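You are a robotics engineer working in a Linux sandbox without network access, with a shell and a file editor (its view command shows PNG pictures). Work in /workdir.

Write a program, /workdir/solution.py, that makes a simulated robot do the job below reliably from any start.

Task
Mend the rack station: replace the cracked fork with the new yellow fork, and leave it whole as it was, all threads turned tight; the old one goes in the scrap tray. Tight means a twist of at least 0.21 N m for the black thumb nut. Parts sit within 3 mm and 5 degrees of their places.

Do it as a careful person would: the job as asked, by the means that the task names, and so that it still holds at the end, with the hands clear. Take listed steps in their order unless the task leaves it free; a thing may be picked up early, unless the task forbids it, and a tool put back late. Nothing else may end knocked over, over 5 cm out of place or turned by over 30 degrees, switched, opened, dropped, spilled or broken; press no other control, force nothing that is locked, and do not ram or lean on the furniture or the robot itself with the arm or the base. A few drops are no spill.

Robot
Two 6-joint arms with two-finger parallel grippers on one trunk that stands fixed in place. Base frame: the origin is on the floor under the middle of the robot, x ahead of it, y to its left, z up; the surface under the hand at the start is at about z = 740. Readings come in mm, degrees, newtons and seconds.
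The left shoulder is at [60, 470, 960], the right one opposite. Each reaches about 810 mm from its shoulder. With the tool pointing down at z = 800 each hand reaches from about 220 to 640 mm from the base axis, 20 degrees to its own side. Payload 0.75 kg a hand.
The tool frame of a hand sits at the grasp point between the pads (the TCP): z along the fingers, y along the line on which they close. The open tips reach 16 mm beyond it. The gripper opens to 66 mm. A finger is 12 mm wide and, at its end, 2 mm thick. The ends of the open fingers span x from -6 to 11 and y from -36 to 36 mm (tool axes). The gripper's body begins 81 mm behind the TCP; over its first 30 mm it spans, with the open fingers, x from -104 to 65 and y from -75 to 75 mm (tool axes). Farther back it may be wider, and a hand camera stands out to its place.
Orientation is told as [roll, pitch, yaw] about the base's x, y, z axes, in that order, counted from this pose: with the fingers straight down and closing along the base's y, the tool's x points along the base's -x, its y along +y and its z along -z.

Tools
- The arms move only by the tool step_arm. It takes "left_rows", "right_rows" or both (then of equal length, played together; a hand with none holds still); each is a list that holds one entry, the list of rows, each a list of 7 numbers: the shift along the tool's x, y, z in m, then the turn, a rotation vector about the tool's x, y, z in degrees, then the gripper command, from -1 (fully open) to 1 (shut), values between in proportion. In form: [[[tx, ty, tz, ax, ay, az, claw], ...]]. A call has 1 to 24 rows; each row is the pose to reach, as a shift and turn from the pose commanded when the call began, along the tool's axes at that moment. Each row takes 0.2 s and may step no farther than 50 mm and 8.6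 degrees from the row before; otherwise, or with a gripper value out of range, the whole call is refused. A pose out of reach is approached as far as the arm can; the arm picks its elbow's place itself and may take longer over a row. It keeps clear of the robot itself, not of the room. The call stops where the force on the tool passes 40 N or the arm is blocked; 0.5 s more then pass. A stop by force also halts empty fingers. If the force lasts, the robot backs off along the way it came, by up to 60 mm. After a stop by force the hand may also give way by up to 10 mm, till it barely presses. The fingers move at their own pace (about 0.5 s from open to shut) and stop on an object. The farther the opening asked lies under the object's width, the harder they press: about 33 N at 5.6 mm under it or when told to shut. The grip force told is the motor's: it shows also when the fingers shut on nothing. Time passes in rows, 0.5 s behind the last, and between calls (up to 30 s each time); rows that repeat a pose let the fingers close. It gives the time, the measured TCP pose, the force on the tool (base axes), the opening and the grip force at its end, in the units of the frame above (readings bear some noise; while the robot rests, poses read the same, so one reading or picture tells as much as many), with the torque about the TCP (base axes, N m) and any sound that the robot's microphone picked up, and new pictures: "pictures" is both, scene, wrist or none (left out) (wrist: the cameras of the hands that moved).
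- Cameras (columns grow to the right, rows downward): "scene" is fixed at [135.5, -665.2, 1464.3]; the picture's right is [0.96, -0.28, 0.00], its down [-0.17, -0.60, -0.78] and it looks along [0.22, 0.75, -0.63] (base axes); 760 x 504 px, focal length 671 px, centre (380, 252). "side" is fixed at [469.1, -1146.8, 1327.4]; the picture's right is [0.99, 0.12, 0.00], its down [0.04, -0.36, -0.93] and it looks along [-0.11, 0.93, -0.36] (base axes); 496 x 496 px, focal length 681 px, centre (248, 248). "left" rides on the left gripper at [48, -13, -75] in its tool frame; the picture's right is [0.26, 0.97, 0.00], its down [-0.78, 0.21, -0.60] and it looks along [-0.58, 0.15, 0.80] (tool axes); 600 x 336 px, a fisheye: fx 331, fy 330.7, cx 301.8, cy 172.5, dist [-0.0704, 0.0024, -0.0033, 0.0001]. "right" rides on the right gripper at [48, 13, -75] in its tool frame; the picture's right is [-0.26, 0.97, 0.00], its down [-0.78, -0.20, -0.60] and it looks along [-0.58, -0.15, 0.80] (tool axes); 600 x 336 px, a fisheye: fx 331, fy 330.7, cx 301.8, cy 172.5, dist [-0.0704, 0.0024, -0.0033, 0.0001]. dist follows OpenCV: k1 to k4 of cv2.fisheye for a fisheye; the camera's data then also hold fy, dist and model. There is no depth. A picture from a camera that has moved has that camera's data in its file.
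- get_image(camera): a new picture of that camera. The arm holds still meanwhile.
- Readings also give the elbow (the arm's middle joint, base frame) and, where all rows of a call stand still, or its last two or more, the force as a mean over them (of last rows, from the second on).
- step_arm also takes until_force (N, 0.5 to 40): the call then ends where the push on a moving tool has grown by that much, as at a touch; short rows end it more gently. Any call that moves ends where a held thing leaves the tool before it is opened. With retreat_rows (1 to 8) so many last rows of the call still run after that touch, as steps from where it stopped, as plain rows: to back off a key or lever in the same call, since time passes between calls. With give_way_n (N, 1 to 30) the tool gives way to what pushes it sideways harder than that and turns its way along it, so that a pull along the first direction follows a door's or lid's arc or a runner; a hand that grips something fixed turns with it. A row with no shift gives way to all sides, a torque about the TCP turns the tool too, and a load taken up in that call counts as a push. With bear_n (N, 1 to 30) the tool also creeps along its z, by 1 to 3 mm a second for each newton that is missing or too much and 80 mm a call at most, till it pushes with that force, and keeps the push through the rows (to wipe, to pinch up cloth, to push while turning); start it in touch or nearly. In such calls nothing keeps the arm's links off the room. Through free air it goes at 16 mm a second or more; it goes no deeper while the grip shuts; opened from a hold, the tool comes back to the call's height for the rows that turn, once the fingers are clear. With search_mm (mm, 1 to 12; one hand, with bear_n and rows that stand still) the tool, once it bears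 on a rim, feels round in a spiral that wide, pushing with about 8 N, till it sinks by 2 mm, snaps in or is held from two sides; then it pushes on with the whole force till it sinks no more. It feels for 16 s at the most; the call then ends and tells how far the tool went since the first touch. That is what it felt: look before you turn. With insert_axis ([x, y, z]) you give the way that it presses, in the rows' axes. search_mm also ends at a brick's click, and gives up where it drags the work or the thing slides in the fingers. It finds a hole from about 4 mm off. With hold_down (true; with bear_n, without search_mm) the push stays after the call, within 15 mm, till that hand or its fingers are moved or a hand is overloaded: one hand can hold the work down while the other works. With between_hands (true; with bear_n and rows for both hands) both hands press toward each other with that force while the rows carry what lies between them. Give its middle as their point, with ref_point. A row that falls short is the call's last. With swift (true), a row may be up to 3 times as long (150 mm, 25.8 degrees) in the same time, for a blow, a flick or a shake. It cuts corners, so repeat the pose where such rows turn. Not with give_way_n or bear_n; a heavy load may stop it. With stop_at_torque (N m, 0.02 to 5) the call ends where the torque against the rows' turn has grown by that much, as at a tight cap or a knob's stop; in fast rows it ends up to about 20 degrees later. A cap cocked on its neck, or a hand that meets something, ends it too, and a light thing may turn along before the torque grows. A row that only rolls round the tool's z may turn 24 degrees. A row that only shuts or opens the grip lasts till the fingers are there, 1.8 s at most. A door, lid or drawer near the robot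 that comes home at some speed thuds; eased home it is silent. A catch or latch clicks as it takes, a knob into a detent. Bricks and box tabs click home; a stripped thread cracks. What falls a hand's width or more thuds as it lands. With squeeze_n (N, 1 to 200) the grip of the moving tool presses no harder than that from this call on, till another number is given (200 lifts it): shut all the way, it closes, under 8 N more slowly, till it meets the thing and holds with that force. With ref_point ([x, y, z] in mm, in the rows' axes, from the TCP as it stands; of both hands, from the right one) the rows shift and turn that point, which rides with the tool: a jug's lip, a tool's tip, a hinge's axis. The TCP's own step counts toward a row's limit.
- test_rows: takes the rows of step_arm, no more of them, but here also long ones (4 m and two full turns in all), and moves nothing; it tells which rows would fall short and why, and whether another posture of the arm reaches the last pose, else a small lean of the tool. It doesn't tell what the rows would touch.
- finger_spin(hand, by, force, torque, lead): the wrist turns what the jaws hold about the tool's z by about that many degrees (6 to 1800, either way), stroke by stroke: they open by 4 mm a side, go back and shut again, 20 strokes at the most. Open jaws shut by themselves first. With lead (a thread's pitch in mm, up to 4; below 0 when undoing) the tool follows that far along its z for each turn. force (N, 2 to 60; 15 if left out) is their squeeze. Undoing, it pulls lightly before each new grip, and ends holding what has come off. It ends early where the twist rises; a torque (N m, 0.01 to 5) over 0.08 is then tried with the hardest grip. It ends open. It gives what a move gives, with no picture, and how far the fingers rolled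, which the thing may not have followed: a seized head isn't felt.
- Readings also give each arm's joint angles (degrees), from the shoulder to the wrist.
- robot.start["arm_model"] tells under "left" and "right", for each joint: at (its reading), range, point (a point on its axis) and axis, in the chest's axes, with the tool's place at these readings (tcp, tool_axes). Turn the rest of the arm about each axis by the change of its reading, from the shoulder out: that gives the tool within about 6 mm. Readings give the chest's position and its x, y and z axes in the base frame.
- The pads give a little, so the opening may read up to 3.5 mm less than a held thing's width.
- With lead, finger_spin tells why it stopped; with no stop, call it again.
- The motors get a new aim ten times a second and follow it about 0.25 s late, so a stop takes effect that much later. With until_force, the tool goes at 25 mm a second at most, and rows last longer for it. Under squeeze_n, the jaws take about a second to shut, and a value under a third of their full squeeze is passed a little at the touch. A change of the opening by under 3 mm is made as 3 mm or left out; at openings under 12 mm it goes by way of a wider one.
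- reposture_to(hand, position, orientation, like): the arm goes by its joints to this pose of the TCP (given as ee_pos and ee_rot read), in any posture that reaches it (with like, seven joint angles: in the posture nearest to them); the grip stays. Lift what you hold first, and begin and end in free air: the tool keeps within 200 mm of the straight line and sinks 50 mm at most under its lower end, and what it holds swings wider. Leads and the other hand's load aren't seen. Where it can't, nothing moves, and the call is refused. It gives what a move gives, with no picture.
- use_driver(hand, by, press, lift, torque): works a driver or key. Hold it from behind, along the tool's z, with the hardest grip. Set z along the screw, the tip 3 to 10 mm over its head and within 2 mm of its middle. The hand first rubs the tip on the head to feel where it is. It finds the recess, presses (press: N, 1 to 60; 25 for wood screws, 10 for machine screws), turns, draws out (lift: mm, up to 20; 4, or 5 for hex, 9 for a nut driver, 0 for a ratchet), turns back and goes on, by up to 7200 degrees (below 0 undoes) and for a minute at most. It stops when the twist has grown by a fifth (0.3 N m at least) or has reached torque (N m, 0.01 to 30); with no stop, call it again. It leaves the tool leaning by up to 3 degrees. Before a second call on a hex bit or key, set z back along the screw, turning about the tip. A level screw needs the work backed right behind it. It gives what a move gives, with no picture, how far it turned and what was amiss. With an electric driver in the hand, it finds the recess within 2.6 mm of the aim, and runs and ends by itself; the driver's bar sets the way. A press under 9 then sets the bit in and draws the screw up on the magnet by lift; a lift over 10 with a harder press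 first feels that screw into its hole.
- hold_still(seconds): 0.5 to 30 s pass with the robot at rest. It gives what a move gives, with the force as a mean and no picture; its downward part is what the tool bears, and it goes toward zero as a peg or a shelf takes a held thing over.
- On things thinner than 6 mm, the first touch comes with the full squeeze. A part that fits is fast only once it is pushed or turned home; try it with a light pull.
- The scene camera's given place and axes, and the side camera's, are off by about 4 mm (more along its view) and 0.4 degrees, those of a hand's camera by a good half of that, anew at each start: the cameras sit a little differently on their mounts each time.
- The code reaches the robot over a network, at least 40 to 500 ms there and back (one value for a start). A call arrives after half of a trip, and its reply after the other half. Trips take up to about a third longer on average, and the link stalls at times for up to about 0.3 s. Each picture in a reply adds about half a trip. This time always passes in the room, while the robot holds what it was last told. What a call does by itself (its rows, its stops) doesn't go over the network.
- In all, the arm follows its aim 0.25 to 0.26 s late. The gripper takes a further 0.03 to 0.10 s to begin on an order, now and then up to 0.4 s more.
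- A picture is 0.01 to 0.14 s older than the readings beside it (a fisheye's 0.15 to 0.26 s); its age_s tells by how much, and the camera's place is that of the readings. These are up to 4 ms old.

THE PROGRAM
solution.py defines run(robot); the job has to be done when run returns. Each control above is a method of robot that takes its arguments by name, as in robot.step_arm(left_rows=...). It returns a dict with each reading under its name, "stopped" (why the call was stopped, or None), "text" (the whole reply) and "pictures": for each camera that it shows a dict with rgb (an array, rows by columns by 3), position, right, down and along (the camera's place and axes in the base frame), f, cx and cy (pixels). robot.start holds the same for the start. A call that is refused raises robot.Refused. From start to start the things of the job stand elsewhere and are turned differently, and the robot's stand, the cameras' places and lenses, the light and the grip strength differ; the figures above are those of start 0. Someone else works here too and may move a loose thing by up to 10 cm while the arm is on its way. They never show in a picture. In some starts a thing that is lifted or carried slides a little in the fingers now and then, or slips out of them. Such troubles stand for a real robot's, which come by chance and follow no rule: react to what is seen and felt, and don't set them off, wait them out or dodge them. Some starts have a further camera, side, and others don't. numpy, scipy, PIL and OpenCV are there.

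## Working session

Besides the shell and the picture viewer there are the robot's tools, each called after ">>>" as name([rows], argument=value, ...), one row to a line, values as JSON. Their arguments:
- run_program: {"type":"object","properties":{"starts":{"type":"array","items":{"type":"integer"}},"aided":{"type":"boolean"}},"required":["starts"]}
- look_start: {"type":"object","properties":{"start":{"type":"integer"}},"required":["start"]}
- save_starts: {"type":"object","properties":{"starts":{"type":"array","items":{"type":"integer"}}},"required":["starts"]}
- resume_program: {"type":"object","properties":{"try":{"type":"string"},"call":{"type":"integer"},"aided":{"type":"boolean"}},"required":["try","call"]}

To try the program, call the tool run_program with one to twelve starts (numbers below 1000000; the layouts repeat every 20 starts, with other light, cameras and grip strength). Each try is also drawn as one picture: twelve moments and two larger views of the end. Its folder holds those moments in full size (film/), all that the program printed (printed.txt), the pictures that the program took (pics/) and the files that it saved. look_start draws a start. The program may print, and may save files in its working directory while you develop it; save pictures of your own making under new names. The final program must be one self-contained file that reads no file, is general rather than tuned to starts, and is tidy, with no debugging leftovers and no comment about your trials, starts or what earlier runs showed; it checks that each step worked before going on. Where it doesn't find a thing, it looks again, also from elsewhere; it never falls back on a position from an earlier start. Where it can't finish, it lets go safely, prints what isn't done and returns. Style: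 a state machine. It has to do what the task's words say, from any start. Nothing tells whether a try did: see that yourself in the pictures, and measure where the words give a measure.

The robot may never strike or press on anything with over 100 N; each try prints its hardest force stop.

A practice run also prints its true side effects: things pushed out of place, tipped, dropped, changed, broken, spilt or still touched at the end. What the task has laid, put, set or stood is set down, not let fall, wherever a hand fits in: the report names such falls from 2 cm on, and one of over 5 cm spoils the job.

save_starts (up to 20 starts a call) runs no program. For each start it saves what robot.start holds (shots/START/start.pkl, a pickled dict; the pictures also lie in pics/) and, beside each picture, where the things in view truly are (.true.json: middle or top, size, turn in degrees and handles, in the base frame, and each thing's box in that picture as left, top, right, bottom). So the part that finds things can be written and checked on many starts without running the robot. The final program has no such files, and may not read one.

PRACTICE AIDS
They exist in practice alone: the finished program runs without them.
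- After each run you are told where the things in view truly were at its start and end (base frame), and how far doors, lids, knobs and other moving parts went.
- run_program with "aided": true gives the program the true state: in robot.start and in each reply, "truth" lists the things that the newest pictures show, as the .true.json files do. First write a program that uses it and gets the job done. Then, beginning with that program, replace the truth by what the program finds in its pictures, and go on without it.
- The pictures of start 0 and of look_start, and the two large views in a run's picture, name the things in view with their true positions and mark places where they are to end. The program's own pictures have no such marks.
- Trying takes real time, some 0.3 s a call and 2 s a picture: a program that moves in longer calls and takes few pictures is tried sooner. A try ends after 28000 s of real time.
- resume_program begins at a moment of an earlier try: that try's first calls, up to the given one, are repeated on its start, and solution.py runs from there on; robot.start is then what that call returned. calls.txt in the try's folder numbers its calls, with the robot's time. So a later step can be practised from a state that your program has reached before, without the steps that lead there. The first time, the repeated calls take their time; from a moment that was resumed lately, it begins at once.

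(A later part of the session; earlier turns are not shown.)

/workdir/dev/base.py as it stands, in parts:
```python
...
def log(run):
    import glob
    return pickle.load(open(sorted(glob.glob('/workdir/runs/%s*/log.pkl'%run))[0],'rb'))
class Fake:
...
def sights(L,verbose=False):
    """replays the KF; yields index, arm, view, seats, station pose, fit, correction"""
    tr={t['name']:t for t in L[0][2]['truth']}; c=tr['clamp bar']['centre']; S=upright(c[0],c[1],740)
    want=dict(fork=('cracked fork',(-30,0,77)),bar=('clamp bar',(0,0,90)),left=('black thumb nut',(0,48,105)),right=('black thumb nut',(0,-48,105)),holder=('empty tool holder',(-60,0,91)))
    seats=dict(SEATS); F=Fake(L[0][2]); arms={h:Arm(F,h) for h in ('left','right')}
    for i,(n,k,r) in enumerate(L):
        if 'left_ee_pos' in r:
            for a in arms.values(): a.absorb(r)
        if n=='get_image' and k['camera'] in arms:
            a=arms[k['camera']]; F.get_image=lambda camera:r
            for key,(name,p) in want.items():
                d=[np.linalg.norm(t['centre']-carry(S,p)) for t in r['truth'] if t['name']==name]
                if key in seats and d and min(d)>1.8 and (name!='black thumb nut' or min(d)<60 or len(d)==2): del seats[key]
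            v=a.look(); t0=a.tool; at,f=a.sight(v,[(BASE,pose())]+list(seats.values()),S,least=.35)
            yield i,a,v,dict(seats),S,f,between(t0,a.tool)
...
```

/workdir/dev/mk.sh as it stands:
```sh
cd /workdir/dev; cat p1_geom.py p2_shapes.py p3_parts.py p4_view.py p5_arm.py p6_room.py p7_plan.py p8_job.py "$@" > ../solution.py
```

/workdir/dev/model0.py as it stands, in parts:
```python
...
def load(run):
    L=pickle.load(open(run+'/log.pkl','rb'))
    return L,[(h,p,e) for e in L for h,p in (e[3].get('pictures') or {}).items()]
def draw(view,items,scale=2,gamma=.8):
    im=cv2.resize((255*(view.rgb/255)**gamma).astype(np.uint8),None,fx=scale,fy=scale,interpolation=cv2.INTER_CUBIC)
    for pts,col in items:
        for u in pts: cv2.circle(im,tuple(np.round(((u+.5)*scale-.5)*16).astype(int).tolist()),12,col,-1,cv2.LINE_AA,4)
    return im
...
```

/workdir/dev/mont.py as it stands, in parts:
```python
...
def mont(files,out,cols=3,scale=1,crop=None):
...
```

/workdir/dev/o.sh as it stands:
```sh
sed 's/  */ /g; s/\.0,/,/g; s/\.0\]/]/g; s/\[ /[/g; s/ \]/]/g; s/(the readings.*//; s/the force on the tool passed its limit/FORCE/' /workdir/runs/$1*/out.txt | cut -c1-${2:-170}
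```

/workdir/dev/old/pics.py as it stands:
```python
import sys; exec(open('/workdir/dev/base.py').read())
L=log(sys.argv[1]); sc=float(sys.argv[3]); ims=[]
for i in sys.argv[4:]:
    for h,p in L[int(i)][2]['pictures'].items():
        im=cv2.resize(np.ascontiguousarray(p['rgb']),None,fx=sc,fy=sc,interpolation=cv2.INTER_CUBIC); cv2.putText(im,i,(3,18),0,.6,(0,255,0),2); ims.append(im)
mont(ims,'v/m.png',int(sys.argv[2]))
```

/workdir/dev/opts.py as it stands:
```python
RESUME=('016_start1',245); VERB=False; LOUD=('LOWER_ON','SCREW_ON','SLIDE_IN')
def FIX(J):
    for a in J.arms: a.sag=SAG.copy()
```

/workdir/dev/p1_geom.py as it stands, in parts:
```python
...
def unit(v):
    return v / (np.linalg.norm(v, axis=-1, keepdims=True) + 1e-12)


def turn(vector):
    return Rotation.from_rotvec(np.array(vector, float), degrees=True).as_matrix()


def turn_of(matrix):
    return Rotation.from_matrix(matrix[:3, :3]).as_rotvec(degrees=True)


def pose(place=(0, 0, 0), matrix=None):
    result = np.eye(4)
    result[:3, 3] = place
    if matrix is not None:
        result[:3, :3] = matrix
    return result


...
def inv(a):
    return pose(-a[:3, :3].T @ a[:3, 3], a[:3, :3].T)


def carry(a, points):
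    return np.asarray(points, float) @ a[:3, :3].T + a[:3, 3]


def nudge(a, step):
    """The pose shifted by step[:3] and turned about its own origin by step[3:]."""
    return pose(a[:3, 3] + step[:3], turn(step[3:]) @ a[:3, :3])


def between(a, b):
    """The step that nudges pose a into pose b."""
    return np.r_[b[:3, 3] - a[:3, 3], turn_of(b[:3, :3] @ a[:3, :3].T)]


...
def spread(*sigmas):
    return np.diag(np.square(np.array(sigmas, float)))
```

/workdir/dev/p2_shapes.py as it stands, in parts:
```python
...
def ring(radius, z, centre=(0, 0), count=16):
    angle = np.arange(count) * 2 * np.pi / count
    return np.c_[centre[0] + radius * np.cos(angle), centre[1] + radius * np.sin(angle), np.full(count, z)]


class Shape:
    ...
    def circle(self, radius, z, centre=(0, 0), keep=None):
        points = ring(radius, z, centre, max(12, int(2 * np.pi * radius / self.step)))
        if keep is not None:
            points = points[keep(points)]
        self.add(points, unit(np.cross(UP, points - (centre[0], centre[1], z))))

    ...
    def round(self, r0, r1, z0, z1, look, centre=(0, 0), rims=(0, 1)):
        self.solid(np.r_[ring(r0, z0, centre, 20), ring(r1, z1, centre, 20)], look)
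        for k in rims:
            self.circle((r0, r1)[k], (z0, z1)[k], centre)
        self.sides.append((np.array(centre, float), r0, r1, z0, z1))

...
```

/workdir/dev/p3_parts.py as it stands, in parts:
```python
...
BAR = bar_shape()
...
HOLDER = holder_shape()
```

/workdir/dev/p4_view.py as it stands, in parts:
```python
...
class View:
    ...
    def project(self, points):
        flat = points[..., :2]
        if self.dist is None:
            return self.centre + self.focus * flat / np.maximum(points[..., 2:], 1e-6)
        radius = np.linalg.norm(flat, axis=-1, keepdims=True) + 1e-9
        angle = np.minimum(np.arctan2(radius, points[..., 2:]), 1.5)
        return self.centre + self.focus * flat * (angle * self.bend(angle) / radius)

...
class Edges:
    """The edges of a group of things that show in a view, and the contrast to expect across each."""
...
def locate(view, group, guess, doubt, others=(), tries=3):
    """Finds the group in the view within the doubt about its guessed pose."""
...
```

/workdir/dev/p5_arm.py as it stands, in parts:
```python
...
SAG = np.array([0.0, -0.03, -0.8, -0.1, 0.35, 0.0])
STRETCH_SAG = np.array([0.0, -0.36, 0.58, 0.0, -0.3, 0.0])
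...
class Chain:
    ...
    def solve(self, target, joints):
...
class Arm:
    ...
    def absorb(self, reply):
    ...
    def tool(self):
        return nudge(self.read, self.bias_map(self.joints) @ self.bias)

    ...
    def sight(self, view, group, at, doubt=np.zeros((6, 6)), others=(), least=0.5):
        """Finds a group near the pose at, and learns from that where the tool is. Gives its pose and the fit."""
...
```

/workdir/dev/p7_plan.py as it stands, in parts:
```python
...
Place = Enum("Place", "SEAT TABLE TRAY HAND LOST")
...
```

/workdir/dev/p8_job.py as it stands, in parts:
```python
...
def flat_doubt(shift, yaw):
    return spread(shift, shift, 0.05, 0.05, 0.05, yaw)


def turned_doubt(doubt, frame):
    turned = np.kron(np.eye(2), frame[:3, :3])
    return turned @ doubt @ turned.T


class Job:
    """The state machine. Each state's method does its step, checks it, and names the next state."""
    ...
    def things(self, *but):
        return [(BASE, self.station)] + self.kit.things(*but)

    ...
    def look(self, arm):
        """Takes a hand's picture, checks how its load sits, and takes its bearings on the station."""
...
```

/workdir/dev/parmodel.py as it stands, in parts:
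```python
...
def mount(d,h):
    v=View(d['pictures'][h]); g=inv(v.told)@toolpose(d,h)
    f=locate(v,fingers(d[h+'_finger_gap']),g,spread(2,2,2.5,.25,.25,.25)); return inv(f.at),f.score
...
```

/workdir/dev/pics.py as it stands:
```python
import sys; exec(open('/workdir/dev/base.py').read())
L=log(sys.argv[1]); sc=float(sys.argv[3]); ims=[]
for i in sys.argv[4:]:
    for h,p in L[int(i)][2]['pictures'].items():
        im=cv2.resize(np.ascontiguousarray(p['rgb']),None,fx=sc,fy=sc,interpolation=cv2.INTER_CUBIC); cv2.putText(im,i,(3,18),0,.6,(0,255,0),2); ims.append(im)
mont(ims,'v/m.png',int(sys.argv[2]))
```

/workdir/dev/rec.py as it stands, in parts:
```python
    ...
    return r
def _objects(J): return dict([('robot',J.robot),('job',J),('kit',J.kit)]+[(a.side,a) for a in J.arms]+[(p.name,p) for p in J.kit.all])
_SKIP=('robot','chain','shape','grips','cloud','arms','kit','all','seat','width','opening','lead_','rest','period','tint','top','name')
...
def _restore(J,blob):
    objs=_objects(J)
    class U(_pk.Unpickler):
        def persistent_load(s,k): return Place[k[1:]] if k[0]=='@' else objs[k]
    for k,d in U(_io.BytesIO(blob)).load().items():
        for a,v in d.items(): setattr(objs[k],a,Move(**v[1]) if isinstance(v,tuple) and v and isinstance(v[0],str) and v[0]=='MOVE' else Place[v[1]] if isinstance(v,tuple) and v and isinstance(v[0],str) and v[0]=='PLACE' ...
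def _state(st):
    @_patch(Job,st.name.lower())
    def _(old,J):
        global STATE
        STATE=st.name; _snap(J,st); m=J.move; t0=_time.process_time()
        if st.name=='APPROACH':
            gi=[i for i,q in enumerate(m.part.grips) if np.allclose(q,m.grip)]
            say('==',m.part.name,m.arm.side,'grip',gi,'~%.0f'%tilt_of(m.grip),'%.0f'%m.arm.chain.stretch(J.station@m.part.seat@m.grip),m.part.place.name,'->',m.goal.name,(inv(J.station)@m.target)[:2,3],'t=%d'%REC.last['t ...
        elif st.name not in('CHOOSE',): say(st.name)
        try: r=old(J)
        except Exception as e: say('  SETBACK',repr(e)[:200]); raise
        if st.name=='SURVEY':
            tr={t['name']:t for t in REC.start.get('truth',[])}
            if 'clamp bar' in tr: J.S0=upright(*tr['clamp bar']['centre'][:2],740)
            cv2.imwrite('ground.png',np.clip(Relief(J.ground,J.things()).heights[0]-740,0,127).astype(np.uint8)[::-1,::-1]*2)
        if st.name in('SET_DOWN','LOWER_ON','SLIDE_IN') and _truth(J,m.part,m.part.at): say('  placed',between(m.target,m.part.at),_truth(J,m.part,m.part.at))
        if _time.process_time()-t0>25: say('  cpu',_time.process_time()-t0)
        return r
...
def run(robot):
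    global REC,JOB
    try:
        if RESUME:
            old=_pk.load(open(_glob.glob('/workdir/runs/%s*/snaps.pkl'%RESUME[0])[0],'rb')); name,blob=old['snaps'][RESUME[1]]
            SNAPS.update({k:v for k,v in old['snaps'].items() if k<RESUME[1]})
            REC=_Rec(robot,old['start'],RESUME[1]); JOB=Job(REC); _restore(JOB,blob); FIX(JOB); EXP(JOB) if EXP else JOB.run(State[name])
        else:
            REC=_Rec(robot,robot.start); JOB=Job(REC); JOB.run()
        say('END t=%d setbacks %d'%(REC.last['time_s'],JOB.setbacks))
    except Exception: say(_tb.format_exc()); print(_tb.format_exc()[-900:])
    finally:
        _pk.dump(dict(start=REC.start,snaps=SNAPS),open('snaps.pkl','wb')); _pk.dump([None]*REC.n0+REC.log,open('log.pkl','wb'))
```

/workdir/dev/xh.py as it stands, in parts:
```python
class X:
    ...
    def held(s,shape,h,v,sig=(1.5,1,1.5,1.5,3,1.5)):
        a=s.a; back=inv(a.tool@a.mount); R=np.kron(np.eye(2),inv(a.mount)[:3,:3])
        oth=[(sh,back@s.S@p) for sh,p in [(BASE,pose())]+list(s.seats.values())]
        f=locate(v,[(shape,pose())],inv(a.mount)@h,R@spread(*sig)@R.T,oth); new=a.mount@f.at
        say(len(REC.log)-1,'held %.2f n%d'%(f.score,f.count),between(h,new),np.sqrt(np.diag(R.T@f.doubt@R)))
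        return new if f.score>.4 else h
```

View /workdir/v/m.png

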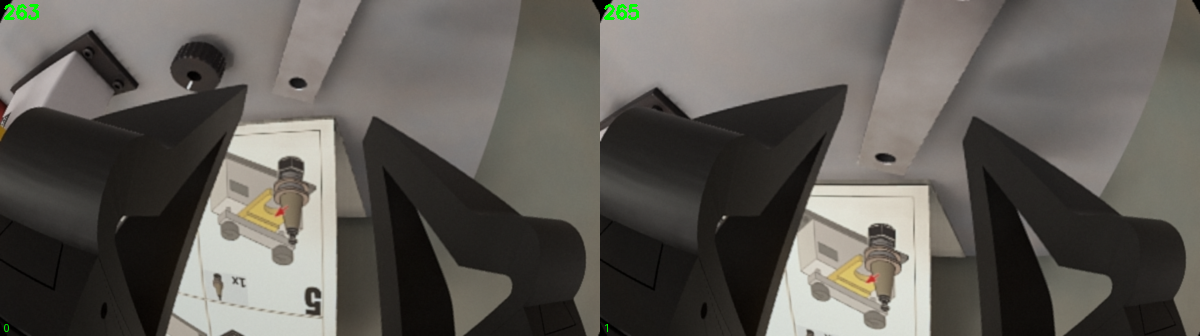

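```bash
cd /workdir && sed -n 1,22p dev/p2_shapes.py && cat >> dev/base.py <<'E'
def job_at(run,call):
    """the Job as at the last snapshot before call, with the arms' readings of that call"""
    import glob
    g=dict(globals()); 
    if 'Job' not in g:
        exec(open('/workdir/dev/p8_job.py').read(),globals())
        src=open('/workdir/dev/rec.py').read(); import io as _io; globals().update(_io=_io,_pk=pickle)
        exec(src[src.index('def _objects'):src.index('def _state')],globals())
    old=pickle.load(open(sorted(glob.glob('/workdir/runs/%s*/snaps.pkl'%run))[0],'rb')); k=max(c for c in old['snaps'] if c<=call)
    F=Fake(old['start']); J=Job(F); _restore(J,old['snaps'][k][1]); L=log(run)
    for i in range(k+1,call+1):
        if 'left_ee_pos' in L[i][2]:
            for a in J.arms: a.absorb(L[i][2])
    F.get_image=lambda camera:L[call][2]
    return J,old['snaps'][k][0]
E
cat > dev/t.py <<'E'
exec(open('/workdir/dev/base.py').read())
rng=np.random.default_rng(0)
for run,c in (('022',263),('022',265),('016',290),('016',292),('016',300),('016',181)):
    L=log(run)
    while L[c][0]!='get_image': c+=1
    J,st=job_at(run,c); arm=J.arms[0]; v=arm.look(); bar=J.kit.bar
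    if bar.place is not Place.TABLE: bar.at=J.move.target
    res=[]
    for k in range(9):
        at=bar.at if k==0 else nudge(bar.at,np.r_[unit(rng.normal(size=2))*rng.uniform(20,45),0,0,0,rng.uniform(-40,40)])
        a,f=arm.sight(v,bar.group,at,flat_doubt(6,6),J.things(bar),least=2); res.append('%.2f/%d'%(f.score,f.count))
    print(run,c,st,res)
E
python dev/t.py
```

```text
# --------------------------------------------------------------------------
# Shapes: convex solids that hide things, and the edges that show in pictures
# --------------------------------------------------------------------------

# Rough looks of the materials: brightness, yellowness, redness, and how far the brightness may be off.
BLACK = (55, 0, 0, 15)
WHITE = (215, -5, 0, 15)
STEEL = (140, -3, 0, 60)
DARK_STEEL = (100, 0, 0, 30)
OCHRE = (120, 90, 40, 30)
YELLOW = (200, 160, 25, 30)
BEIGE = (170, 20, 20, 20)
OLIVE = (115, 20, 10, 20)
RED = (105, 60, 140, 20)
GROUND = (170, 0, 0, 35)


def ring(radius, z, centre=(0, 0), count=16):
    angle = np.arange(count) * 2 * np.pi / count
    return np.c_[centre[0] + radius * np.cos(angle), centre[1] + radius * np.sin(angle), np.full(count, z)]


<function run at 0x7fe407a8fe20> 263 APPROACH ['0.54/130', '0.12/139', '0.36/78', '0.19/80', '0.02/58', '0.44/114', '0.19/117', '0.00/166', '0.37/74']
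022 265 RETIRE ['0.00/0', '0.00/0', '0.00/0', '0.00/0', '0.00/0', '0.00/0', '0.00/0', '0.00/0', '0.00/0']
016 290 APPROACH ['0.63/174', '0.04/249', '0.11/178', '0.30/261', '0.29/261', '0.02/133', '0.11/175', '0.04/90', '0.01/123']
016 292 APPROACH ['0.54/199', '0.15/80', '0.10/191', '0.10/196', '0.02/130', '0.43/138', '0.04/203', '0.21/226', '0.02/122']
016 300 GRASP ['0.43/178', '0.05/95', '0.03/65', '0.07/138', '0.43/177', '0.17/193', '0.00/82', '0.04/54', '0.43/178']
016 181 APPROACH ['0.00/0', '0.00/0', '0.00/0', '0.00/0', '0.00/0', '0.00/0', '0.00/0', '0.00/0', '0.00/0']
```

```bash
cd /workdir && sed -n 23,128p dev/p2_shapes.py
```

```text
class Shape:
    """A rigid thing: its solids, its fixed edges and its round sides."""

    def __init__(self, step=2.0):
        self.step = step
        self.solids = []
        self.hulls = []
        self.sides = []
        self.points = np.zeros((0, 3))
        self.tangents = np.zeros((0, 3))

    def solid(self, corners, look):
        planes = np.unique(np.round(ConvexHull(corners).equations, 4), axis=0)
        corners = np.asarray(corners, float)
        self.hulls.append(corners)
        middle = (corners.min(0) + corners.max(0)) / 2
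        self.solids.append((planes, np.array(look, float), middle, np.linalg.norm(corners - middle, axis=1).max()))

    def edge(self, a, b, margin=1.0):
        a, b = np.array(a, float), np.array(b, float)
        length = np.linalg.norm(b - a)
        count = max(1, int((length - 2 * margin) / self.step + 0.5))
        share = 0.5 + (np.arange(count) - (count - 1) / 2) * self.step / length
        self.add(a + share[:, None] * (b - a), np.tile(unit(b - a), (count, 1)))

    def add(self, points, tangents):
        self.points = np.r_[self.points, points]
        self.tangents = np.r_[self.tangents, tangents]

    def circle(self, radius, z, centre=(0, 0), keep=None):
        points = ring(radius, z, centre, max(12, int(2 * np.pi * radius / self.step)))
        if keep is not None:
            points = points[keep(points)]
        self.add(points, unit(np.cross(UP, points - (centre[0], centre[1], z))))

    def outline(self, corners, z, closed=True):
        for a, b in zip(corners, corners[1:] + corners[:1] if closed else corners[1:]):
            self.edge((*a, z), (*b, z))

    def prism(self, corners, z0, z1, look, edges=True):
        self.solid([(*c, z) for c in corners for z in (z0, z1)], look)
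        if edges:
            self.outline(corners, z0)
            self.outline(corners, z1)
            for c in corners:
                self.edge((*c, z0), (*c, z1))

    def box(self, x0, x1, y0, y1, z0, z1, look, edges=True):
        self.prism([(x0, y0), (x1, y0), (x1, y1), (x0, y1)], z0, z1, look, edges)

    def round(self, r0, r1, z0, z1, look, centre=(0, 0), rims=(0, 1)):
        self.solid(np.r_[ring(r0, z0, centre, 20), ring(r1, z1, centre, 20)], look)
        for k in rims:
            self.circle((r0, r1)[k], (z0, z1)[k], centre)
        self.sides.append((np.array(centre, float), r0, r1, z0, z1))

    def spot(self, radius, z, centre, look):
        """The mouth of a hole in a level face."""
        self.solid(np.r_[ring(radius, z + 0.02, centre), ring(radius, z + 0.04, centre)], look)
        self.circle(radius, z + 0.04, centre)

    @property
    def middle(self):
        return (self.points.min(0) + self.points.max(0)) / 2

    def edges_from(self, eye):
        """All edge points and their directions, with the outlines of round sides as seen from eye."""
        points, tangents = [self.points], [self.tangents]
        for centre, r0, r1, z0, z1 in self.sides:
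            slope = (r1 - r0) / (z1 - z0)
            offset = eye[:2] - centre
            cosine = (r0 + slope * (eye[2] - z0)) / (np.linalg.norm(offset) + 1e-9)
            if abs(cosine) >= 0.98:
                continue
            count = max(1, int((z1 - z0) / self.step))
            share = (np.arange(count)[:, None] + 0.5) / count
            for sign in (-1, 1):
                angle = np.arctan2(offset[1], offset[0]) + sign * np.arccos(cosine)
                out = np.array([np.cos(angle), np.sin(angle)])
                a, b = np.r_[centre + r0 * out, z0], np.r_[centre + r1 * out, z1]
                points.append(a + share * (b - a))
                tangents.append(np.tile(unit(b - a), (count, 1)))
        return np.concatenate(points), np.concatenate(tangents)

    def hit(self, eye, rays, shrink=0.0):
        """For rays from eye: the distance to the nearest solid, and the look of the face that is met."""
        depth = np.full(len(rays), np.inf)
        looks = np.zeros((len(rays), 4))
        rise = np.zeros(len(rays))
        for planes, look, middle, radius in self.solids:
            along = rays @ (middle - eye)
            near = np.flatnonzero(np.sum((middle - eye) ** 2) - along ** 2 < radius ** 2)
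            if not len(near):
                continue
            slope = rays[near] @ planes[:, :3].T
            slope[np.abs(slope) < 1e-9] = 1e-9
            reach = -(planes[:, :3] @ eye + planes[:, 3] + shrink) / slope
            entries = np.where(slope < 0, reach, -np.inf)
            enter = entries.max(1)
            met = (enter < np.where(slope > 0, reach, np.inf).min(1)) & (enter > 0) & (enter < depth[near])
            depth[near[met]] = enter[met]
            looks[near[met]] = look
            rise[near[met]] = planes[entries[met].argmax(1), 2]
        return depth, looks * (0.75 + 0.25 * rise[:, None])
```

```bash
cd /workdir && cat > dev/sub.py <<'E'
def sub(f,a,b):
    f='/workdir/dev/'+f; s=open(f).read(); assert s.count(a)==1,(f,a,s.count(a)); open(f,'w').write(s.replace(a,b))
def cut(f,a,b,new):
    f='/workdir/dev/'+f; s=open(f).read(); assert s.count(a)==1,(f,a,s.count(a)); i=s.index(a); j=s.index(b,i) if b else len(s); open(f,'w').write(s[:i]+new+s[j:])
E
python - <<'E'
exec(open('dev/sub.py').read())
sub('p2_shapes.py',"def circle(self, radius, z, centre=(0, 0), keep=None):\n        points = ring(radius, z, centre, max(12, int(2 * np.pi * radius / self.step)))","def circle(self, radius, z, centre=(0, 0), keep=None, fewest=12):\n        points = ring(radius, z, centre, max(fewest, int(2 * np.pi * radius / self.step)))")
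sub('p2_shapes.py',"self.circle(radius, z + 0.04, centre)","self.circle(radius, z + 0.04, centre, fewest=int(2 * radius ** 2))")
E
python dev/t.py | cut -c1-150
```

```text
<function run at 0x7f5f0f54fe20> 263 APPROACH ['0.65/162', '0.09/189', '0.22/109', '0.20/88', '0.18/98', '0.23/75', '0.14/148', '0.00/197', '0.23/105'
022 265 RETIRE ['0.00/0', '0.00/0', '0.00/0', '0.00/0', '0.00/0', '0.00/0', '0.00/0', '0.00/0', '0.00/0']
016 290 APPROACH ['0.70/205', '0.05/312', '0.26/218', '0.24/323', '0.24/323', '0.02/130', '0.26/213', '0.06/123', '0.00/159']
016 292 APPROACH ['0.63/247', '0.32/98', '0.21/254', '0.21/257', '0.02/101', '0.32/169', '0.05/188', '0.15/288', '0.02/118']
016 300 GRASP ['0.56/238', '0.07/132', '0.03/69', '0.05/179', '0.57/238', '0.14/255', '0.01/83', '0.04/54', '0.33/138']
016 181 APPROACH ['0.00/0', '0.00/0', '0.00/0', '0.00/0', '0.00/0', '0.00/0', '0.00/0', '0.00/0', '0.00/0']
```

```bash
cd /workdir && sh dev/mk.sh rec.py && python - <<'E'
exec(open('/workdir/dev/base.py').read())
J,_=job_at('022',245); arm=J.arms[0]; aim=arm.aim; L=log('022')
for i in range(246,257):
    n,k,r=L[i]
    if n=='step_arm' and 'left_rows' in k:
        row=np.array(k['left_rows'][0][-1]); aim=aim@pose(row[:3]*1000,turn(row[3:6])); q=arm.joints; arm.absorb(r)
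        e=arm.chain.solve(aim,arm.joints)-arm.joints-SAG-STRETCH_SAG/np.sin(np.radians(arm.joints[2]/2))
        print(i,len(k['left_rows'][0]),'dq',np.round(arm.joints-q,1),'e',np.round(e,2),'z %.1f'%arm.read[2,3])
E
```

```text
246 8 dq [  0.1 -12.1  -4.9  -3.7  15.5   7.8] e [ 0.24 -0.79 -0.38  0.02  0.27  0.21] z 899.6
247 24 dq [ 15.6  25.  -44.9 -38.6   6.7 165.2] e [ 0.34  0.49  0.03 -0.1  -0.2   0.57] z 897.2
248 4 dq [ 0.1  0.6  3.5 -0.4 -4.   1.5] e [ 0.29  0.55  0.97 -0.07 -0.78  0.52] z 872.6
250 7 dq [ 0.1  1.1  1.7 -0.3 -2.4  0.8] e [ 0.33  0.32  1.06 -0.13 -0.94  0.48] z 852.5
252 8 dq [ 0.1  0.1  2.1 -0.4 -2.5  0.4] e [ 0.26  0.54 -0.21  0.05  0.25  0.45] z 841.4
253 13 dq [ 0.   0.5 -0.5 -0.1 -0.   0.5] e [ 0.02  0.76 -0.47  0.24 -0.35  0.43] z 839.1
255 11 dq [-0.   0.2  0.7 -0.  -1.   0.4] e [ 0.01  0.84  0.46 -0.14 -0.59  0.56] z 833.4
256 2 dq [-0.   0.1  0.3 -0.1 -0.2  0. ] e [ 0.02  0.7   0.2  -0.02 -0.37  0.51] z 830.7
```

>>> resume_program(try="022_start1", call=258, aided=true)

```text
start 1: the program ran to its end; ended at 527 s after 5 calls; force stops 0; side effects: none; picture: runs/023_start1/film.png
truly, at the start (base frame, mm): yellow fork middle [364.0, 124.0, 747.0], turned 131.0 degrees; clamp bar middle [455.0, -10.0, 830.0], turned -90.0 degrees; empty tool holder middle [395.0, -10.0, 831.0], turned -90.0 degrees; black thumb nut middle [455.0, 38.0, 845.0], turned -90.0 degrees; black thumb nut middle [455.0, -58.0, 845.0], turned -90.0 degrees; cracked fork middle [425.0, -10.0, 817.0], turned -90.0 degrees; fork scrap top [440.0, -210.0, 744.0], turned -90.0 degrees; scrap tray middle [440.0, -210.0, 752.0], turned -90.0 degrees; flange disc middle [355.0, -380.0, 744.0], turned -90.0 degrees; long sanding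 strip middle [460.0, -380.0, 763.0], turned 0.0 degrees; rack station leaflet middle [637.0, -10.0, 873.0], turned -90.0 degrees; long sanding strip middle [460.0, -418.0, 763.0], turned 0.0 degrees; long sanding strip middle [460.0, -456.0, 763.0], turned 0.0 degrees; flange disc middle [355.0, -470.0, 744.0], turned -90.0 degrees; long strip rack middle [460.0, -475.0, 747.0], turned -90.0 degrees; long sanding strip middle [460.0, -494.0, 763.0], turned 0.0 degrees
truly, at the end (base frame, mm): yellow fork middle [425.0, -10.0, 817.0], turned -90.0 degrees; clamp bar middle [456.0, 214.0, 746.0], turned -30.0 degrees; empty tool holder middle [276.0, -295.0, 802.0], turned -90.0 degrees; black thumb nut middle [473.0, 140.0, 749.0], turned -48.0 degrees; black thumb nut middle [303.0, -175.0, 749.0], turned -33.0 degrees; cracked fork middle [436.0, -210.0, 751.0], turned -90.0 degrees; fork scrap top [441.0, -210.0, 744.0], turned -90.0 degrees; flange disc middle [355.0, -380.0, 744.0], turned -90.0 degrees; flange disc middle [355.0, -470.0, 744.0], turned -90.0 degrees; long sanding strip middle [460.0, -380.0, 763.0], turned 0.0 degrees; long sanding strip middle [460.0, -418.0, 763.0], turned 0.0 degrees; scrap tray middle [441.0, -210.0, 752.0], turned -90.0 degrees; slotted hub middle [345.0, -560.0, 758.0], turned -90.0 degrees; long sanding strip middle [460.0, -456.0, 763.0], turned 0.0 degrees; long sanding strip middle [460.0, -494.0, 763.0], turned 0.0 degrees; long strip rack middle [460.0, -475.0, 747.0], turned -90.0 degrees
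lower_on: the yellow fork has left the hand
```

```bash
cd /workdir && cat > dev/r.sh <<'E'
# sh dev/r.sh [RUN CALL] [LOUD states]
if [ -n "$2" ]; then R="('$1',$2)"; else R=None; fi
echo "RESUME=$R; VERB=False; LOUD='$3'.split(',')" > /workdir/dev/opts.py; sh /workdir/dev/mk.sh rec.py
E
sh dev/r.sh 022 258 LOWER_ON,SCREW_ON,SLIDE_IN
```

```text
(no output)
```

>>> resume_program(try="022_start1", call=258, aided=true)

```text
start 1: the program ran to its end; ended at 1120 s after 305 calls; force stops 0; side effects: fork holder is still touched; picture: runs/024_start1/film.png
truly, at the start (base frame, mm): yellow fork middle [364.0, 124.0, 747.0], turned 131.0 degrees; clamp bar middle [455.0, -10.0, 830.0], turned -90.0 degrees; empty tool holder middle [395.0, -10.0, 831.0], turned -90.0 degrees; black thumb nut middle [455.0, 38.0, 845.0], turned -90.0 degrees; black thumb nut middle [455.0, -58.0, 845.0], turned -90.0 degrees; cracked fork middle [425.0, -10.0, 817.0], turned -90.0 degrees; fork scrap top [440.0, -210.0, 744.0], turned -90.0 degrees; scrap tray middle [440.0, -210.0, 752.0], turned -90.0 degrees; flange disc middle [355.0, -380.0, 744.0], turned -90.0 degrees; long sanding strip middle [460.0, -380.0, 763.0], turned 0.0 degrees; rack station leaflet middle [637.0, -10.0, 873.0], turned -90.0 degrees; long sanding strip middle [460.0, -418.0, 763.0], turned 0.0 degrees; long sanding strip middle [460.0, -456.0, 763.0], turned 0.0 degrees; flange disc middle [355.0, -470.0, 744.0], turned -90.0 degrees; long strip rack middle [460.0, -475.0, 747.0], turned -90.0 degrees; long sanding strip middle [460.0, -494.0, 763.0], turned 0.0 degrees
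truly, at the end (base frame, mm): yellow fork middle [425.0, -10.0, 817.0], turned -90.0 degrees; clamp bar middle [455.0, -10.0, 833.0], turned -91.0 degrees; empty tool holder middle [222.0, -328.0, 1015.0], turned -85.0 degrees; black thumb nut middle [455.0, 38.0, 844.0], turned -80.0 degrees; black thumb nut middle [455.0, -57.0, 855.0], turned 104.0 degrees; cracked fork middle [436.0, -210.0, 751.0], turned -90.0 degrees; fork scrap top [441.0, -210.0, 744.0], turned -90.0 degrees; flange disc middle [355.0, -380.0, 744.0], turned -90.0 degrees; flange disc middle [355.0, -470.0, 744.0], turned -90.0 degrees; long sanding strip middle [460.0, -380.0, 763.0], turned 0.0 degrees; long sanding strip middle [460.0, -418.0, 763.0], turned 0.0 degrees; scrap tray middle [441.0, -210.0, 752.0], turned -90.0 degrees; slotted hub middle [345.0, -560.0, 758.0], turned -90.0 degrees; long sanding strip middle [460.0, -456.0, 763.0], turned 0.0 degrees; long sanding strip middle [460.0, -494.0, 763.0], turned 0.0 degrees; long strip rack middle [460.0, -475.0, 747.0], turned -90.0 degrees
slide_in: the tool holder does not go into the fork
```

```bash
cd /workdir && sh dev/o.sh 024 130
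```

```text
258 == the clamp bar left grip [4] ~28 557 TABLE -> SEAT [0. 0.] t=517
265 bar 0.48 223 [0.5 -0.5 0.2] 
271 settle False 4 [0.6 0.9 -0.6 -0.1 -0. -0.]
271 GRASP
274 LOWER_ON
281 fly [1.1 0.2 31.6 0.3 -0.4 0.2] lag -1.1 Fz -0
282 go [-0.4 1.8 18.7 0.1 0.4 0.2] lag 1.8 Fz -1
284 go [1.5 -0.4 0.4 -0.4 -0.1 0.1] lag -2.9 Fz 6
285 go [1.5 -0.5 0.3 -0.4 -0.1 0.1] lag -5.3 Fz 8
288 placed [1. -0.5 0. -0. -0. 0.1] true-belief [0 -1 0] yaw -0 tilt 0/0
288 == the left nut left grip [3] ~24 516 TABLE -> SEAT [0. 48.] t=574
298 GRASP
301 LOWER_ON
306 see l 0.44 331 [0.1 -0.1 -0.1 -0. -0. -0.1]
307 fly [-0.4 0.1 19.2 -0. -0.1 -0.1] lag -0.7 Fz -0
308 go [-0.2 0.9 8.2 0.4 -0.1 -0.1] lag 0.3 Fz 4
310 go [0. 1.1 7.9 0.4 -0. -0.1] lag -2.4 Fz 8
311 go [0.1 1. 7.8 0.3 -0. -0.2] lag -4.8 Fz 13
314 placed [-0. 1. 8. -0. -0. 0.] true-belief [0 -1 0] yaw 0 tilt 0/0
314 == the left nut left grip [] ~0 602 SEAT -> SEAT [0. 48.] t=616
325 settle False 4 [1.5 -1.1 0.1 -0.5 -0.3 -0.1]
325 SCREW_ON
330 roll 320 got 318.4 Tz -0.05 e5 1.3 z 127.25 gap 28.90
338 roll 319 got 318.1 Tz -0.06 e5 0.8 z 128.16 gap 28.50
345 roll 318 got 317.1 Tz -0.06 e5 1.3 z 126.73 gap 28.90
352 roll 319 got 318.3 Tz -0.04 e5 0.7 z 123.15 gap 28.50
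358 roll 319 got 317.7 Tz -0.02 e5 1.2 z 124.15 gap 28.90
364 roll 319 got 318.3 Tz -0.08 e5 1.1 z 122.24 gap 28.90
370 roll 318 got 317.4 Tz -0.08 e5 1.1 z 120.06 gap 28.50
376 ! stopped in row 14 (left hand): the torque grew by the amount asked; the commanded pose is 
376 roll 319 got 300.5 Tz 0.13 e5 0.0 z 121.65 gap 28.90
377 roll 4 got 2.7 Tz -0.27 e5 1.4 z 121.64 gap 28.90
378 roll 4 got 4.2 Tz -0.17 e5 1.2 z 121.64 gap 28.90
379 roll 4 got 3.9 Tz -0.18 e5 1.3 z 121.84 gap 28.90
380 roll 4 got 4.2 Tz -0.14 e5 1.1 z 121.73 gap 28.50
381 roll 4 got 3.6 Tz -0.19 e5 1.5 z 121.74 gap 28.10
382 roll 4 got 4.0 Tz -0.18 e5 1.5 z 121.74 gap 28.10
386 roll 4 got 3.1 Tz -0.20 e5 1.1 z 122.53 gap 28.50
387 roll 4 got 4.0 Tz -0.19 e5 1.1 z 122.44 gap 28.50
388 roll 4 got 3.7 Tz -0.18 e5 1.4 z 122.44 gap 28.50
389 roll 4 got 4.2 Tz -0.12 e5 1.2 z 122.43 gap 28.50
390 roll 4 got 3.9 Tz -0.27 e5 1.3 z 122.44 gap 28.50
391 roll 4 got 3.8 Tz -0.29 e5 1.5 z 122.43 gap 28.50
392 roll 4 got 4.2 Tz -0.32 e5 1.3 z 122.44 gap 28.50
393 roll 4 got 3.6 Tz -0.33 e5 1.7 z 122.43 gap 28.50
394 roll 4 got 4.0 Tz -0.35 e5 1.7 z 122.43 gap 28.50
396 == the right nut right grip [2] ~24 495 TABLE -> SEAT [0. -48.] t=780
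405 GRASP
408 LOWER_ON
412 see r 0.28 304 [0. 0. 0. 0. 0. 0.]
414 see r 0.31 293 [0. 0. 0. 0. 0. 0.]
415 fly [1.4 0.4 17.9 0.1 -0.4 -0.3] lag 0.6 Fz -0
416 go [-0.2 0.2 10.9 0.3 -0.2 -0.1] lag -2.3 Fz 3
417 see r 0.36 268 [0. 0. 0. 0. 0. 0.]
418 go [0.5 0.1 10.7 0.3 -0.4 0.1] lag -5.1 Fz 5
419 go [0.9 0.8 10.2 0.6 -0.4 -0.3] lag -7.2 Fz 8
422 see r 0.25 225 [0. 0. 0. 0. 0. 0.]
422 placed [0.1 0.1 8. -0. -0. -0.] true-belief [0 1 1] yaw 0 tilt 7/0
422 == the right nut right grip [] ~0 580 SEAT -> SEAT [0. -48.] t=825
432 SCREW_ON
440 roll 320 got 318.9 Tz -0.02 e5 0.1 z 127.61 gap 28.90
446 roll 319 got 318.4 Tz -0.05 e5 0.1 z 128.33 gap 28.10
452 roll 319 got 318.5 Tz -0.01 e5 0.0 z 125.76 gap 28.90
458 roll 319 got 318.4 Tz -0.06 e5 0.1 z 126.33 gap 28.90
465 roll 319 got 318.6 Tz -0.04 e5 0.2 z 124.61 gap 28.10
471 ! stopped in row 5 (right hand): the torque grew by the amount asked; the commanded pose is 
471 roll 319 got 61.3 Tz 0.07 e5 0.0 z 122.17 gap 27.70
472 roll 4 got 3.1 Tz -0.02 e5 0.9 z 122.17 gap 27.70
473 roll 4 got 3.8 Tz -0.03 e5 1.1 z 122.08 gap 27.70
474 roll 4 got 4.3 Tz -0.06 e5 0.8 z 122.57 gap 27.70
475 roll 4 got 3.9 Tz -0.01 e5 0.9 z 123.38 gap 27.70
476 roll 4 got 4.0 Tz -0.03 e5 1.0 z 123.60 gap 27.70
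477 roll 4 got 3.7 Tz -0.12 e5 1.2 z 122.69 gap 27.70
478 roll 4 got 4.2 Tz -0.10 e5 1.0 z 122.71 gap 27.70
479 roll 4 got 4.2 Tz -0.08 e5 0.8 z 122.52 gap 27.70
480 roll 4 got 3.8 Tz -0.09 e5 1.0 z 122.54 gap 27.70
481 roll 4 got 3.9 Tz -0.07 e5 1.1 z 122.45 gap 27.70
482 roll 4 got 3.9 Tz -0.06 e5 1.2 z 122.36 gap 27.70
483 roll 4 got 4.1 Tz -0.12 e5 1.2 z 121.87 gap 27.70
484 roll 4 got 4.2 Tz -0.12 e5 1.0 z 121.77 gap 27.70
485 roll 4 got 3.9 Tz -0.07 e5 1.2 z 121.79 gap 27.70
486 roll 4 got 4.2 Tz -0.15 e5 1.0 z 121.81 gap 27.70
487 roll 4 got 3.8 Tz -0.20 e5 1.3 z 121.81 gap 27.70
488 roll 4 got 3.7 Tz -0.34 e5 1.7 z 121.82 gap 27.70
489 roll 4 got 3.9 Tz -0.38 e5 1.8 z 122.11 gap 27.70
491 == the tool holder right grip [2] ~20 504 TABLE -> SEAT [-60. 0.] t=951
499 holder 0.45 267 [-0. 0.5 0.] 
502 GRASP
504 holder 0.34 260 None 
505 SLIDE_IN
508 held 0.45 265 [-3.1 -0.1 0.8 0.9 -2.7 -0.2] true-belief [0 2 0] yaw 1 tilt 3/3
508 see r 0.65 450 [-0.4 1.5 0.5 0. 0.2 -0.1]
515 go [-29.8 -1.1 1.4 -0.3 0.4 0.2] lag 0.3 Fz -3
516 go [-27.4 -2.4 1.2 -0.9 0.8 0.9] lag 0.5 Fz -2
523 go [-30. -1.1 1.1 -0.5 0.2 0.7] lag 0.6 Fz -3
524 go [-29.2 -2.1 0.9 -1.2 0.8 1.3] lag 0.9 Fz 1
528 go [-29.8 0.5 4.1 0.2 -0.1 0.4] lag -1.1 Fz -4
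529 go [-23.6 2.8 3.2 0.2 0.1 0.6] lag -0.2 Fz -5
530 go [-24.2 2.3 3.2 -0.5 0.8 1.1] lag -0.2 Fz 1
537 go [-31.3 -0.9 -0.6 -0.4 0.4 0.5] lag 1.0 Fz -4
538 go [-31.8 -1.5 -0.9 -0.9 1.1 0.9] lag 1.3 Fz 0
546 go [-31.2 -0.8 0.4 -0.3 0.3 0.4] lag 1.3 Fz -5
547 go [-31.7 -1.1 0.3 -0.8 1.2 1.] lag 1.4 Fz 1
553 go [-30.5 -0.3 5.2 -0.4 0.2 0.4] lag -1.0 Fz -3
554 go [-31.2 -0.3 5. -0.8 1. 1.] lag -0.8 Fz -0
559 go [-31. -0.7 -1.6 -0.3 0.2 0.3] lag 0.8 Fz -4
560 go [-31.9 -1.3 -1.8 -0.9 1.2 1.] lag 1.0 Fz -1
560 SETBACK Setback('the tool holder does not go into the fork')
560 RECOVER
560 RETIRE
563 END t=1120 setbacks 1
```

```bash
cd /workdir
python - <<'E'
exec(open('/workdir/dev/base.py').read())
L=log('024'); last=None
for i,e in enumerate(L):
    if e and e[0]=='get_image' and i>285:
        s=str([(t['name'][:5],t['centre'],t['tilt']) for t in e[2]['truth'] if t['name'] in('clamp bar','black thumb nut') and abs(t['centre'][0]-455)<6 and abs(t['centre'][1])<70])
        if s!=last: print(i,s)
        last=s
print([t for t in L[412][2]['truth'] if t['name']=='black thumb nut'][0])
E
python dev/pics.py 024 2 1 412 422 508 512; grep -v '^ *$' runs/024_start1/printed.txt | head; ls runs/024_start1
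```

```text
288 [('clamp', [456.0, -11.0, 830.0], 0)]
304 [('clamp', [456.0, -11.0, 830.0], 0), ('black', [455.0, 39.0, 887.0], 1)]
306 [('clamp', [456.0, -11.0, 830.0], 0), ('black', [456.0, 37.0, 870.0], 0)]
309 [('clamp', [456.0, -11.0, 830.0], 0), ('black', [455.0, 38.0, 853.0], 0)]
401 [('clamp', [456.0, -10.0, 834.0], 7), ('black', [455.0, 38.0, 844.0], 0)]
412 [('clamp', [456.0, -10.0, 834.0], 7), ('black', [455.0, 38.0, 844.0], 0), ('black', [454.0, -58.0, 888.0], 0)]
414 [('clamp', [456.0, -10.0, 834.0], 7), ('black', [455.0, 38.0, 844.0], 0), ('black', [455.0, -57.0, 869.0], 0)]
417 [('clamp', [456.0, -10.0, 834.0], 7), ('black', [455.0, 38.0, 844.0], 0), ('black', [455.0, -57.0, 856.0], 2)]
422 [('clamp', [456.0, -10.0, 834.0], 7), ('black', [455.0, 38.0, 844.0], 0), ('black', [455.0, -57.0, 855.0], 7)]
495 [('clamp', [455.0, -10.0, 834.0], 7), ('black', [455.0, 38.0, 844.0], 0), ('black', [455.0, -57.0, 855.0], 7)]
518 [('clamp', [455.0, -10.0, 833.0], 7), ('black', [455.0, 38.0, 844.0], 0), ('black', [455.0, -57.0, 855.0], 7)]
532 [('clamp', [455.0, -10.0, 833.0], 7), ('black', [455.0, 38.0, 844.0], 0), ('black', [455.0, -57.0, 855.0], 8)]
540 [('clamp', [455.0, -10.0, 833.0], 7), ('black', [455.0, 38.0, 844.0], 0), ('black', [455.0, -57.0, 855.0], 7)]
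{'name': 'black thumb nut', 'centre': [455.0, 38.0, 844.0], 'size': [30.0, 30.0, 19.0], 'yaw': -85.0, 'tilt': 0, 'foot_top_z': [835.0, 854.0]}
slide_in: the tool holder does not go into the fork
calls.txt
film
film.png
log.pkl
out.txt
pics
printed.txt
snaps.pkl
solution.py
```

View /workdir/v/m.png

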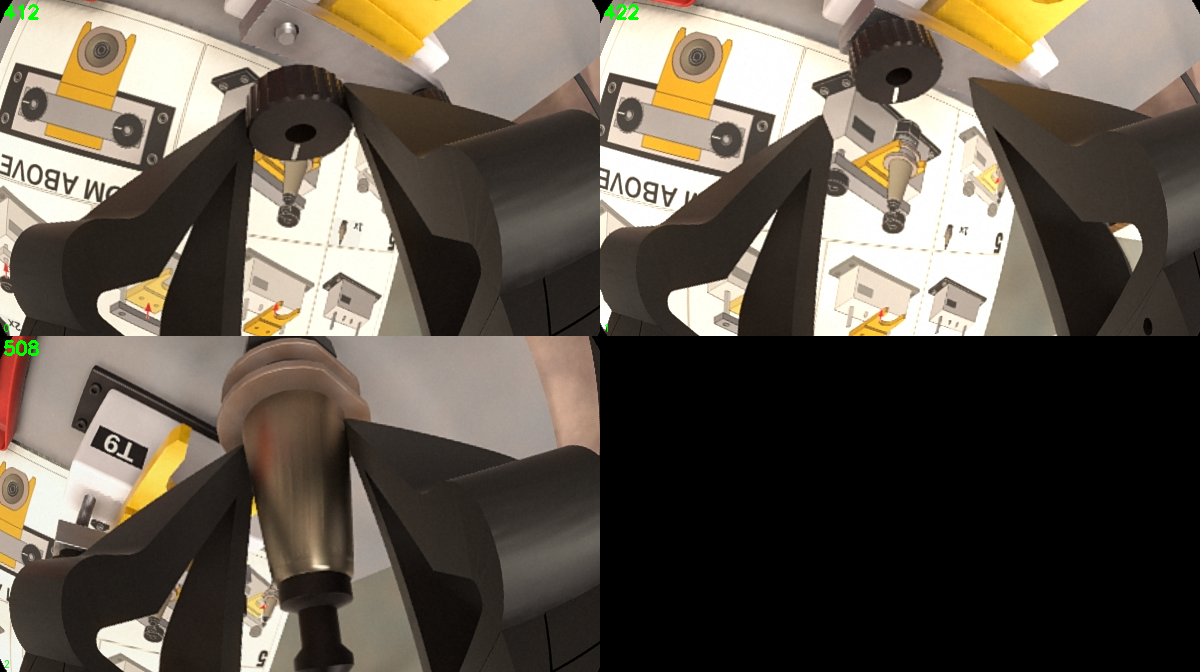

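```bash
cd /workdir && grep -n "^def " dev/model0.py dev/parmodel.py && sed -n '/^def draw/,/^def /p' dev/model0.py && python - <<'E'
exec(open('/workdir/dev/base.py').read())
L=log('024')
for i in range(491,563):
    if L[i][0]=='get_image': print(i,[(t['centre'],t['tilt'],t['yaw'],t['foot_top_z'],t['size']) for t in L[i][2]['truth'] if 'holder' in t['name']])
print([(t['centre'],t['tilt'],t['yaw'],t['foot_top_z']) for t in log('016')[0][2]['truth'] if 'holder' in t['name'] or 'fork' in t['name']])
E
```

```text
dev/model0.py:7:def load(run):
dev/model0.py:10:def draw(view,items,scale=2,gamma=.8):
dev/model0.py:15:def toolpose(r,h): return pose(r[h+'_ee_pos'],Rotation.from_euler('xyz',r[h+'_ee_rot'],degrees=True).as_matrix()@DOWN)
dev/model0.py:17:def jac(view,at,points,normals):
dev/model0.py:21:def allpts(group,at):
dev/model0.py:26:def calibrate(par,free,items,poses,prior,build,sched,psig=3.,verbose=True):
dev/model0.py:63:def plot(series,out,cols=2,W=800,H=300):
dev/parmodel.py:5:def mk_base(p):
dev/parmodel.py:17:def mk_bar(p):
dev/parmodel.py:19:def mk_nut(p):
dev/parmodel.py:21:def mk_fork(p,look):
dev/parmodel.py:33:def mk_holder(p):
dev/parmodel.py:51:def memo(f,p,*a):
dev/parmodel.py:57:def build(p,what):
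dev/parmodel.py:67:def mount(d,h):
dev/parmodel.py:70:def tool_doubt(cam,tool,body,C):
def draw(view,items,scale=2,gamma=.8):
    im=cv2.resize((255*(view.rgb/255)**gamma).astype(np.uint8),None,fx=scale,fy=scale,interpolation=cv2.INTER_CUBIC)
    for pts,col in items:
        for u in pts: cv2.circle(im,tuple(np.round(((u+.5)*scale-.5)*16).astype(int).tolist()),12,col,-1,cv2.LINE_AA,4)
    return im
def toolpose(r,h): return pose(r[h+'_ee_pos'],Rotation.from_euler('xyz',r[h+'_ee_rot'],degrees=True).as_matrix()@DOWN)
495 [([276.0, -295.0, 802.0], 0, -90.0, [740.0, 865.0], [47.0, 42.0, 125.0])]
497 [([276.0, -295.0, 802.0], 0, -90.0, [740.0, 865.0], [47.0, 42.0, 125.0])]
499 [([276.0, -295.0, 802.0], 0, -90.0, [740.0, 865.0], [47.0, 42.0, 125.0])]
504 [([275.0, -294.0, 803.0], 1, -90.0, [740.0, 866.0], [47.0, 42.0, 125.0])]
508 [([334.0, -14.0, 841.0], 3, -91.0, [777.0, 905.0], [47.0, 42.0, 125.0])]
510 [([352.0, -15.0, 828.0], 4, -90.0, [764.0, 892.0], [47.0, 42.0, 125.0])]
518 [([353.0, -10.0, 829.0], 4, -89.0, [765.0, 893.0], [47.0, 42.0, 125.0])]
526 [([353.0, -9.0, 831.0], 4, -89.0, [766.0, 895.0], [47.0, 42.0, 125.0])]
532 [([353.0, -10.0, 829.0], 2, -89.0, [765.0, 893.0], [47.0, 42.0, 125.0])]
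540 [([351.0, -10.0, 828.0], 3, -89.0, [764.0, 892.0], [47.0, 42.0, 125.0])]
549 [([352.0, -11.0, 831.0], 3, -89.0, [767.0, 895.0], [47.0, 42.0, 125.0])]
556 [([352.0, -10.0, 827.0], 3, -89.0, [763.0, 891.0], [47.0, 42.0, 125.0])]Traceback (most recent call last):
  File "<stdin>", line 5, in <module>
KeyError: 'centre'
```

```bash
cd /workdir && cat > dev/t.py <<'E'
exec(open('/workdir/dev/base.py').read())
J,st=job_at('024',505); L=log('024'); arm=J.arms[1]; ims=[]
print('held0',between(J.move.grip,inv(J.held)), 'gap',arm.gap)
for c in (508,510,518,532,556):
    for i in range(506,c+1):
        if 'left_ee_pos' in L[i][2]: arm.absorb(L[i][2])
    J.robot.get_image=lambda camera:L[c][2]
    v=J.look(arm); at=arm.tool@J.held; tr=[t for t in L[c][2]['truth'] if 'holder' in t['name']][0]
    v.blockers=v.blockers[:-1]
    print(c,'belief tilt',np.round(turn_of(at),1),'mid',np.round(carry(at,(0,0,62.5)),1),tr['centre'],tr['tilt'],'gap',arm.gap)
    back=inv(arm.tool@arm.mount); others=[(s,back@p) for s,p in J.things()]
    piv=pose((0,0,62.5)); g=inv(arm.mount)@J.held@piv
    f=locate(v,[(HOLDER,inv(piv))],g,turned_doubt(spread(2,2,2,4,4,4),g),others,tries=6); a2=arm.tool@arm.mount@f.at@inv(piv)
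    print('   free',round(f.score,2),np.round(turn_of(a2),1),np.round(carry(a2,(0,0,62.5)),1),'sd',np.round(np.sqrt(np.diag(turned_doubt(f.doubt,arm.tool@arm.mount))),2))
    if c in (510,):
        e=Edges(v,[(HOLDER,pose())],inv(arm.mount)@J.held); e2=Edges(v,[(HOLDER,pose())],f.at@inv(piv))
        im=draw(v,[(v.project(carry(inv(arm.mount)@J.held,e.points)),(255,0,0)),(v.project(carry(f.at@inv(piv),e2.points)),(0,255,0))],3)
        ims.append(im[:,550:1250])
mont(ims,'v/m.png',2)
E
python dev/t.py
```

```text
held0 [-0.34  1.18 -0.29  0.09 -0.18 -0.12] gap 29.3
508 belief tilt [ 0.4 -3.  -1.4] mid [338.4 -20.1 841.8] [334.0, -14.0, 841.0] 3 gap 29.3
   free 0.45 [ 0.5 -3.1 -0.5] [338.4 -20.1 841.8] sd [0.17 0.19 0.25 0.35 0.28 2.43]
510 belief tilt [-0.9 -0.8 -0.8] mid [356.3 -20.4 829. ] [352.0, -15.0, 828.0] 4 gap 29.3
   free 0.45 [-0.8 -0.8  0. ] [356.3 -20.3 828.9] sd [0.16 0.18 0.25 0.33 0.28 2.32]
518 belief tilt [-0.3  0.4  0.5] mid [357.2 -15.7 830.6] [353.0, -10.0, 829.0] 4 gap 29.3
   free 0.45 [-0.2  0.4  1.3] [357.2 -15.7 830.4] sd [0.16 0.19 0.26 0.35 0.28 2.3 ]
532 belief tilt [ 0.2 -0.4  0.6] mid [357.9 -16.1 830.3] [353.0, -10.0, 829.0] 2 gap 29.3
   free 0.44 [ 0.4 -0.3  1.6] [357.8 -16.  830.2] sd [0.16 0.2  0.26 0.33 0.28 2.36]
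556 belief tilt [-0.4  0.   0.5] mid [356.5 -15.6 828.6] [352.0, -10.0, 827.0] 3 gap 29.3
   free 0.46 [-0.3  0.2  1.5] [356.5 -15.5 828.4] sd [0.16 0.19 0.26 0.34 0.27 2.33]
```

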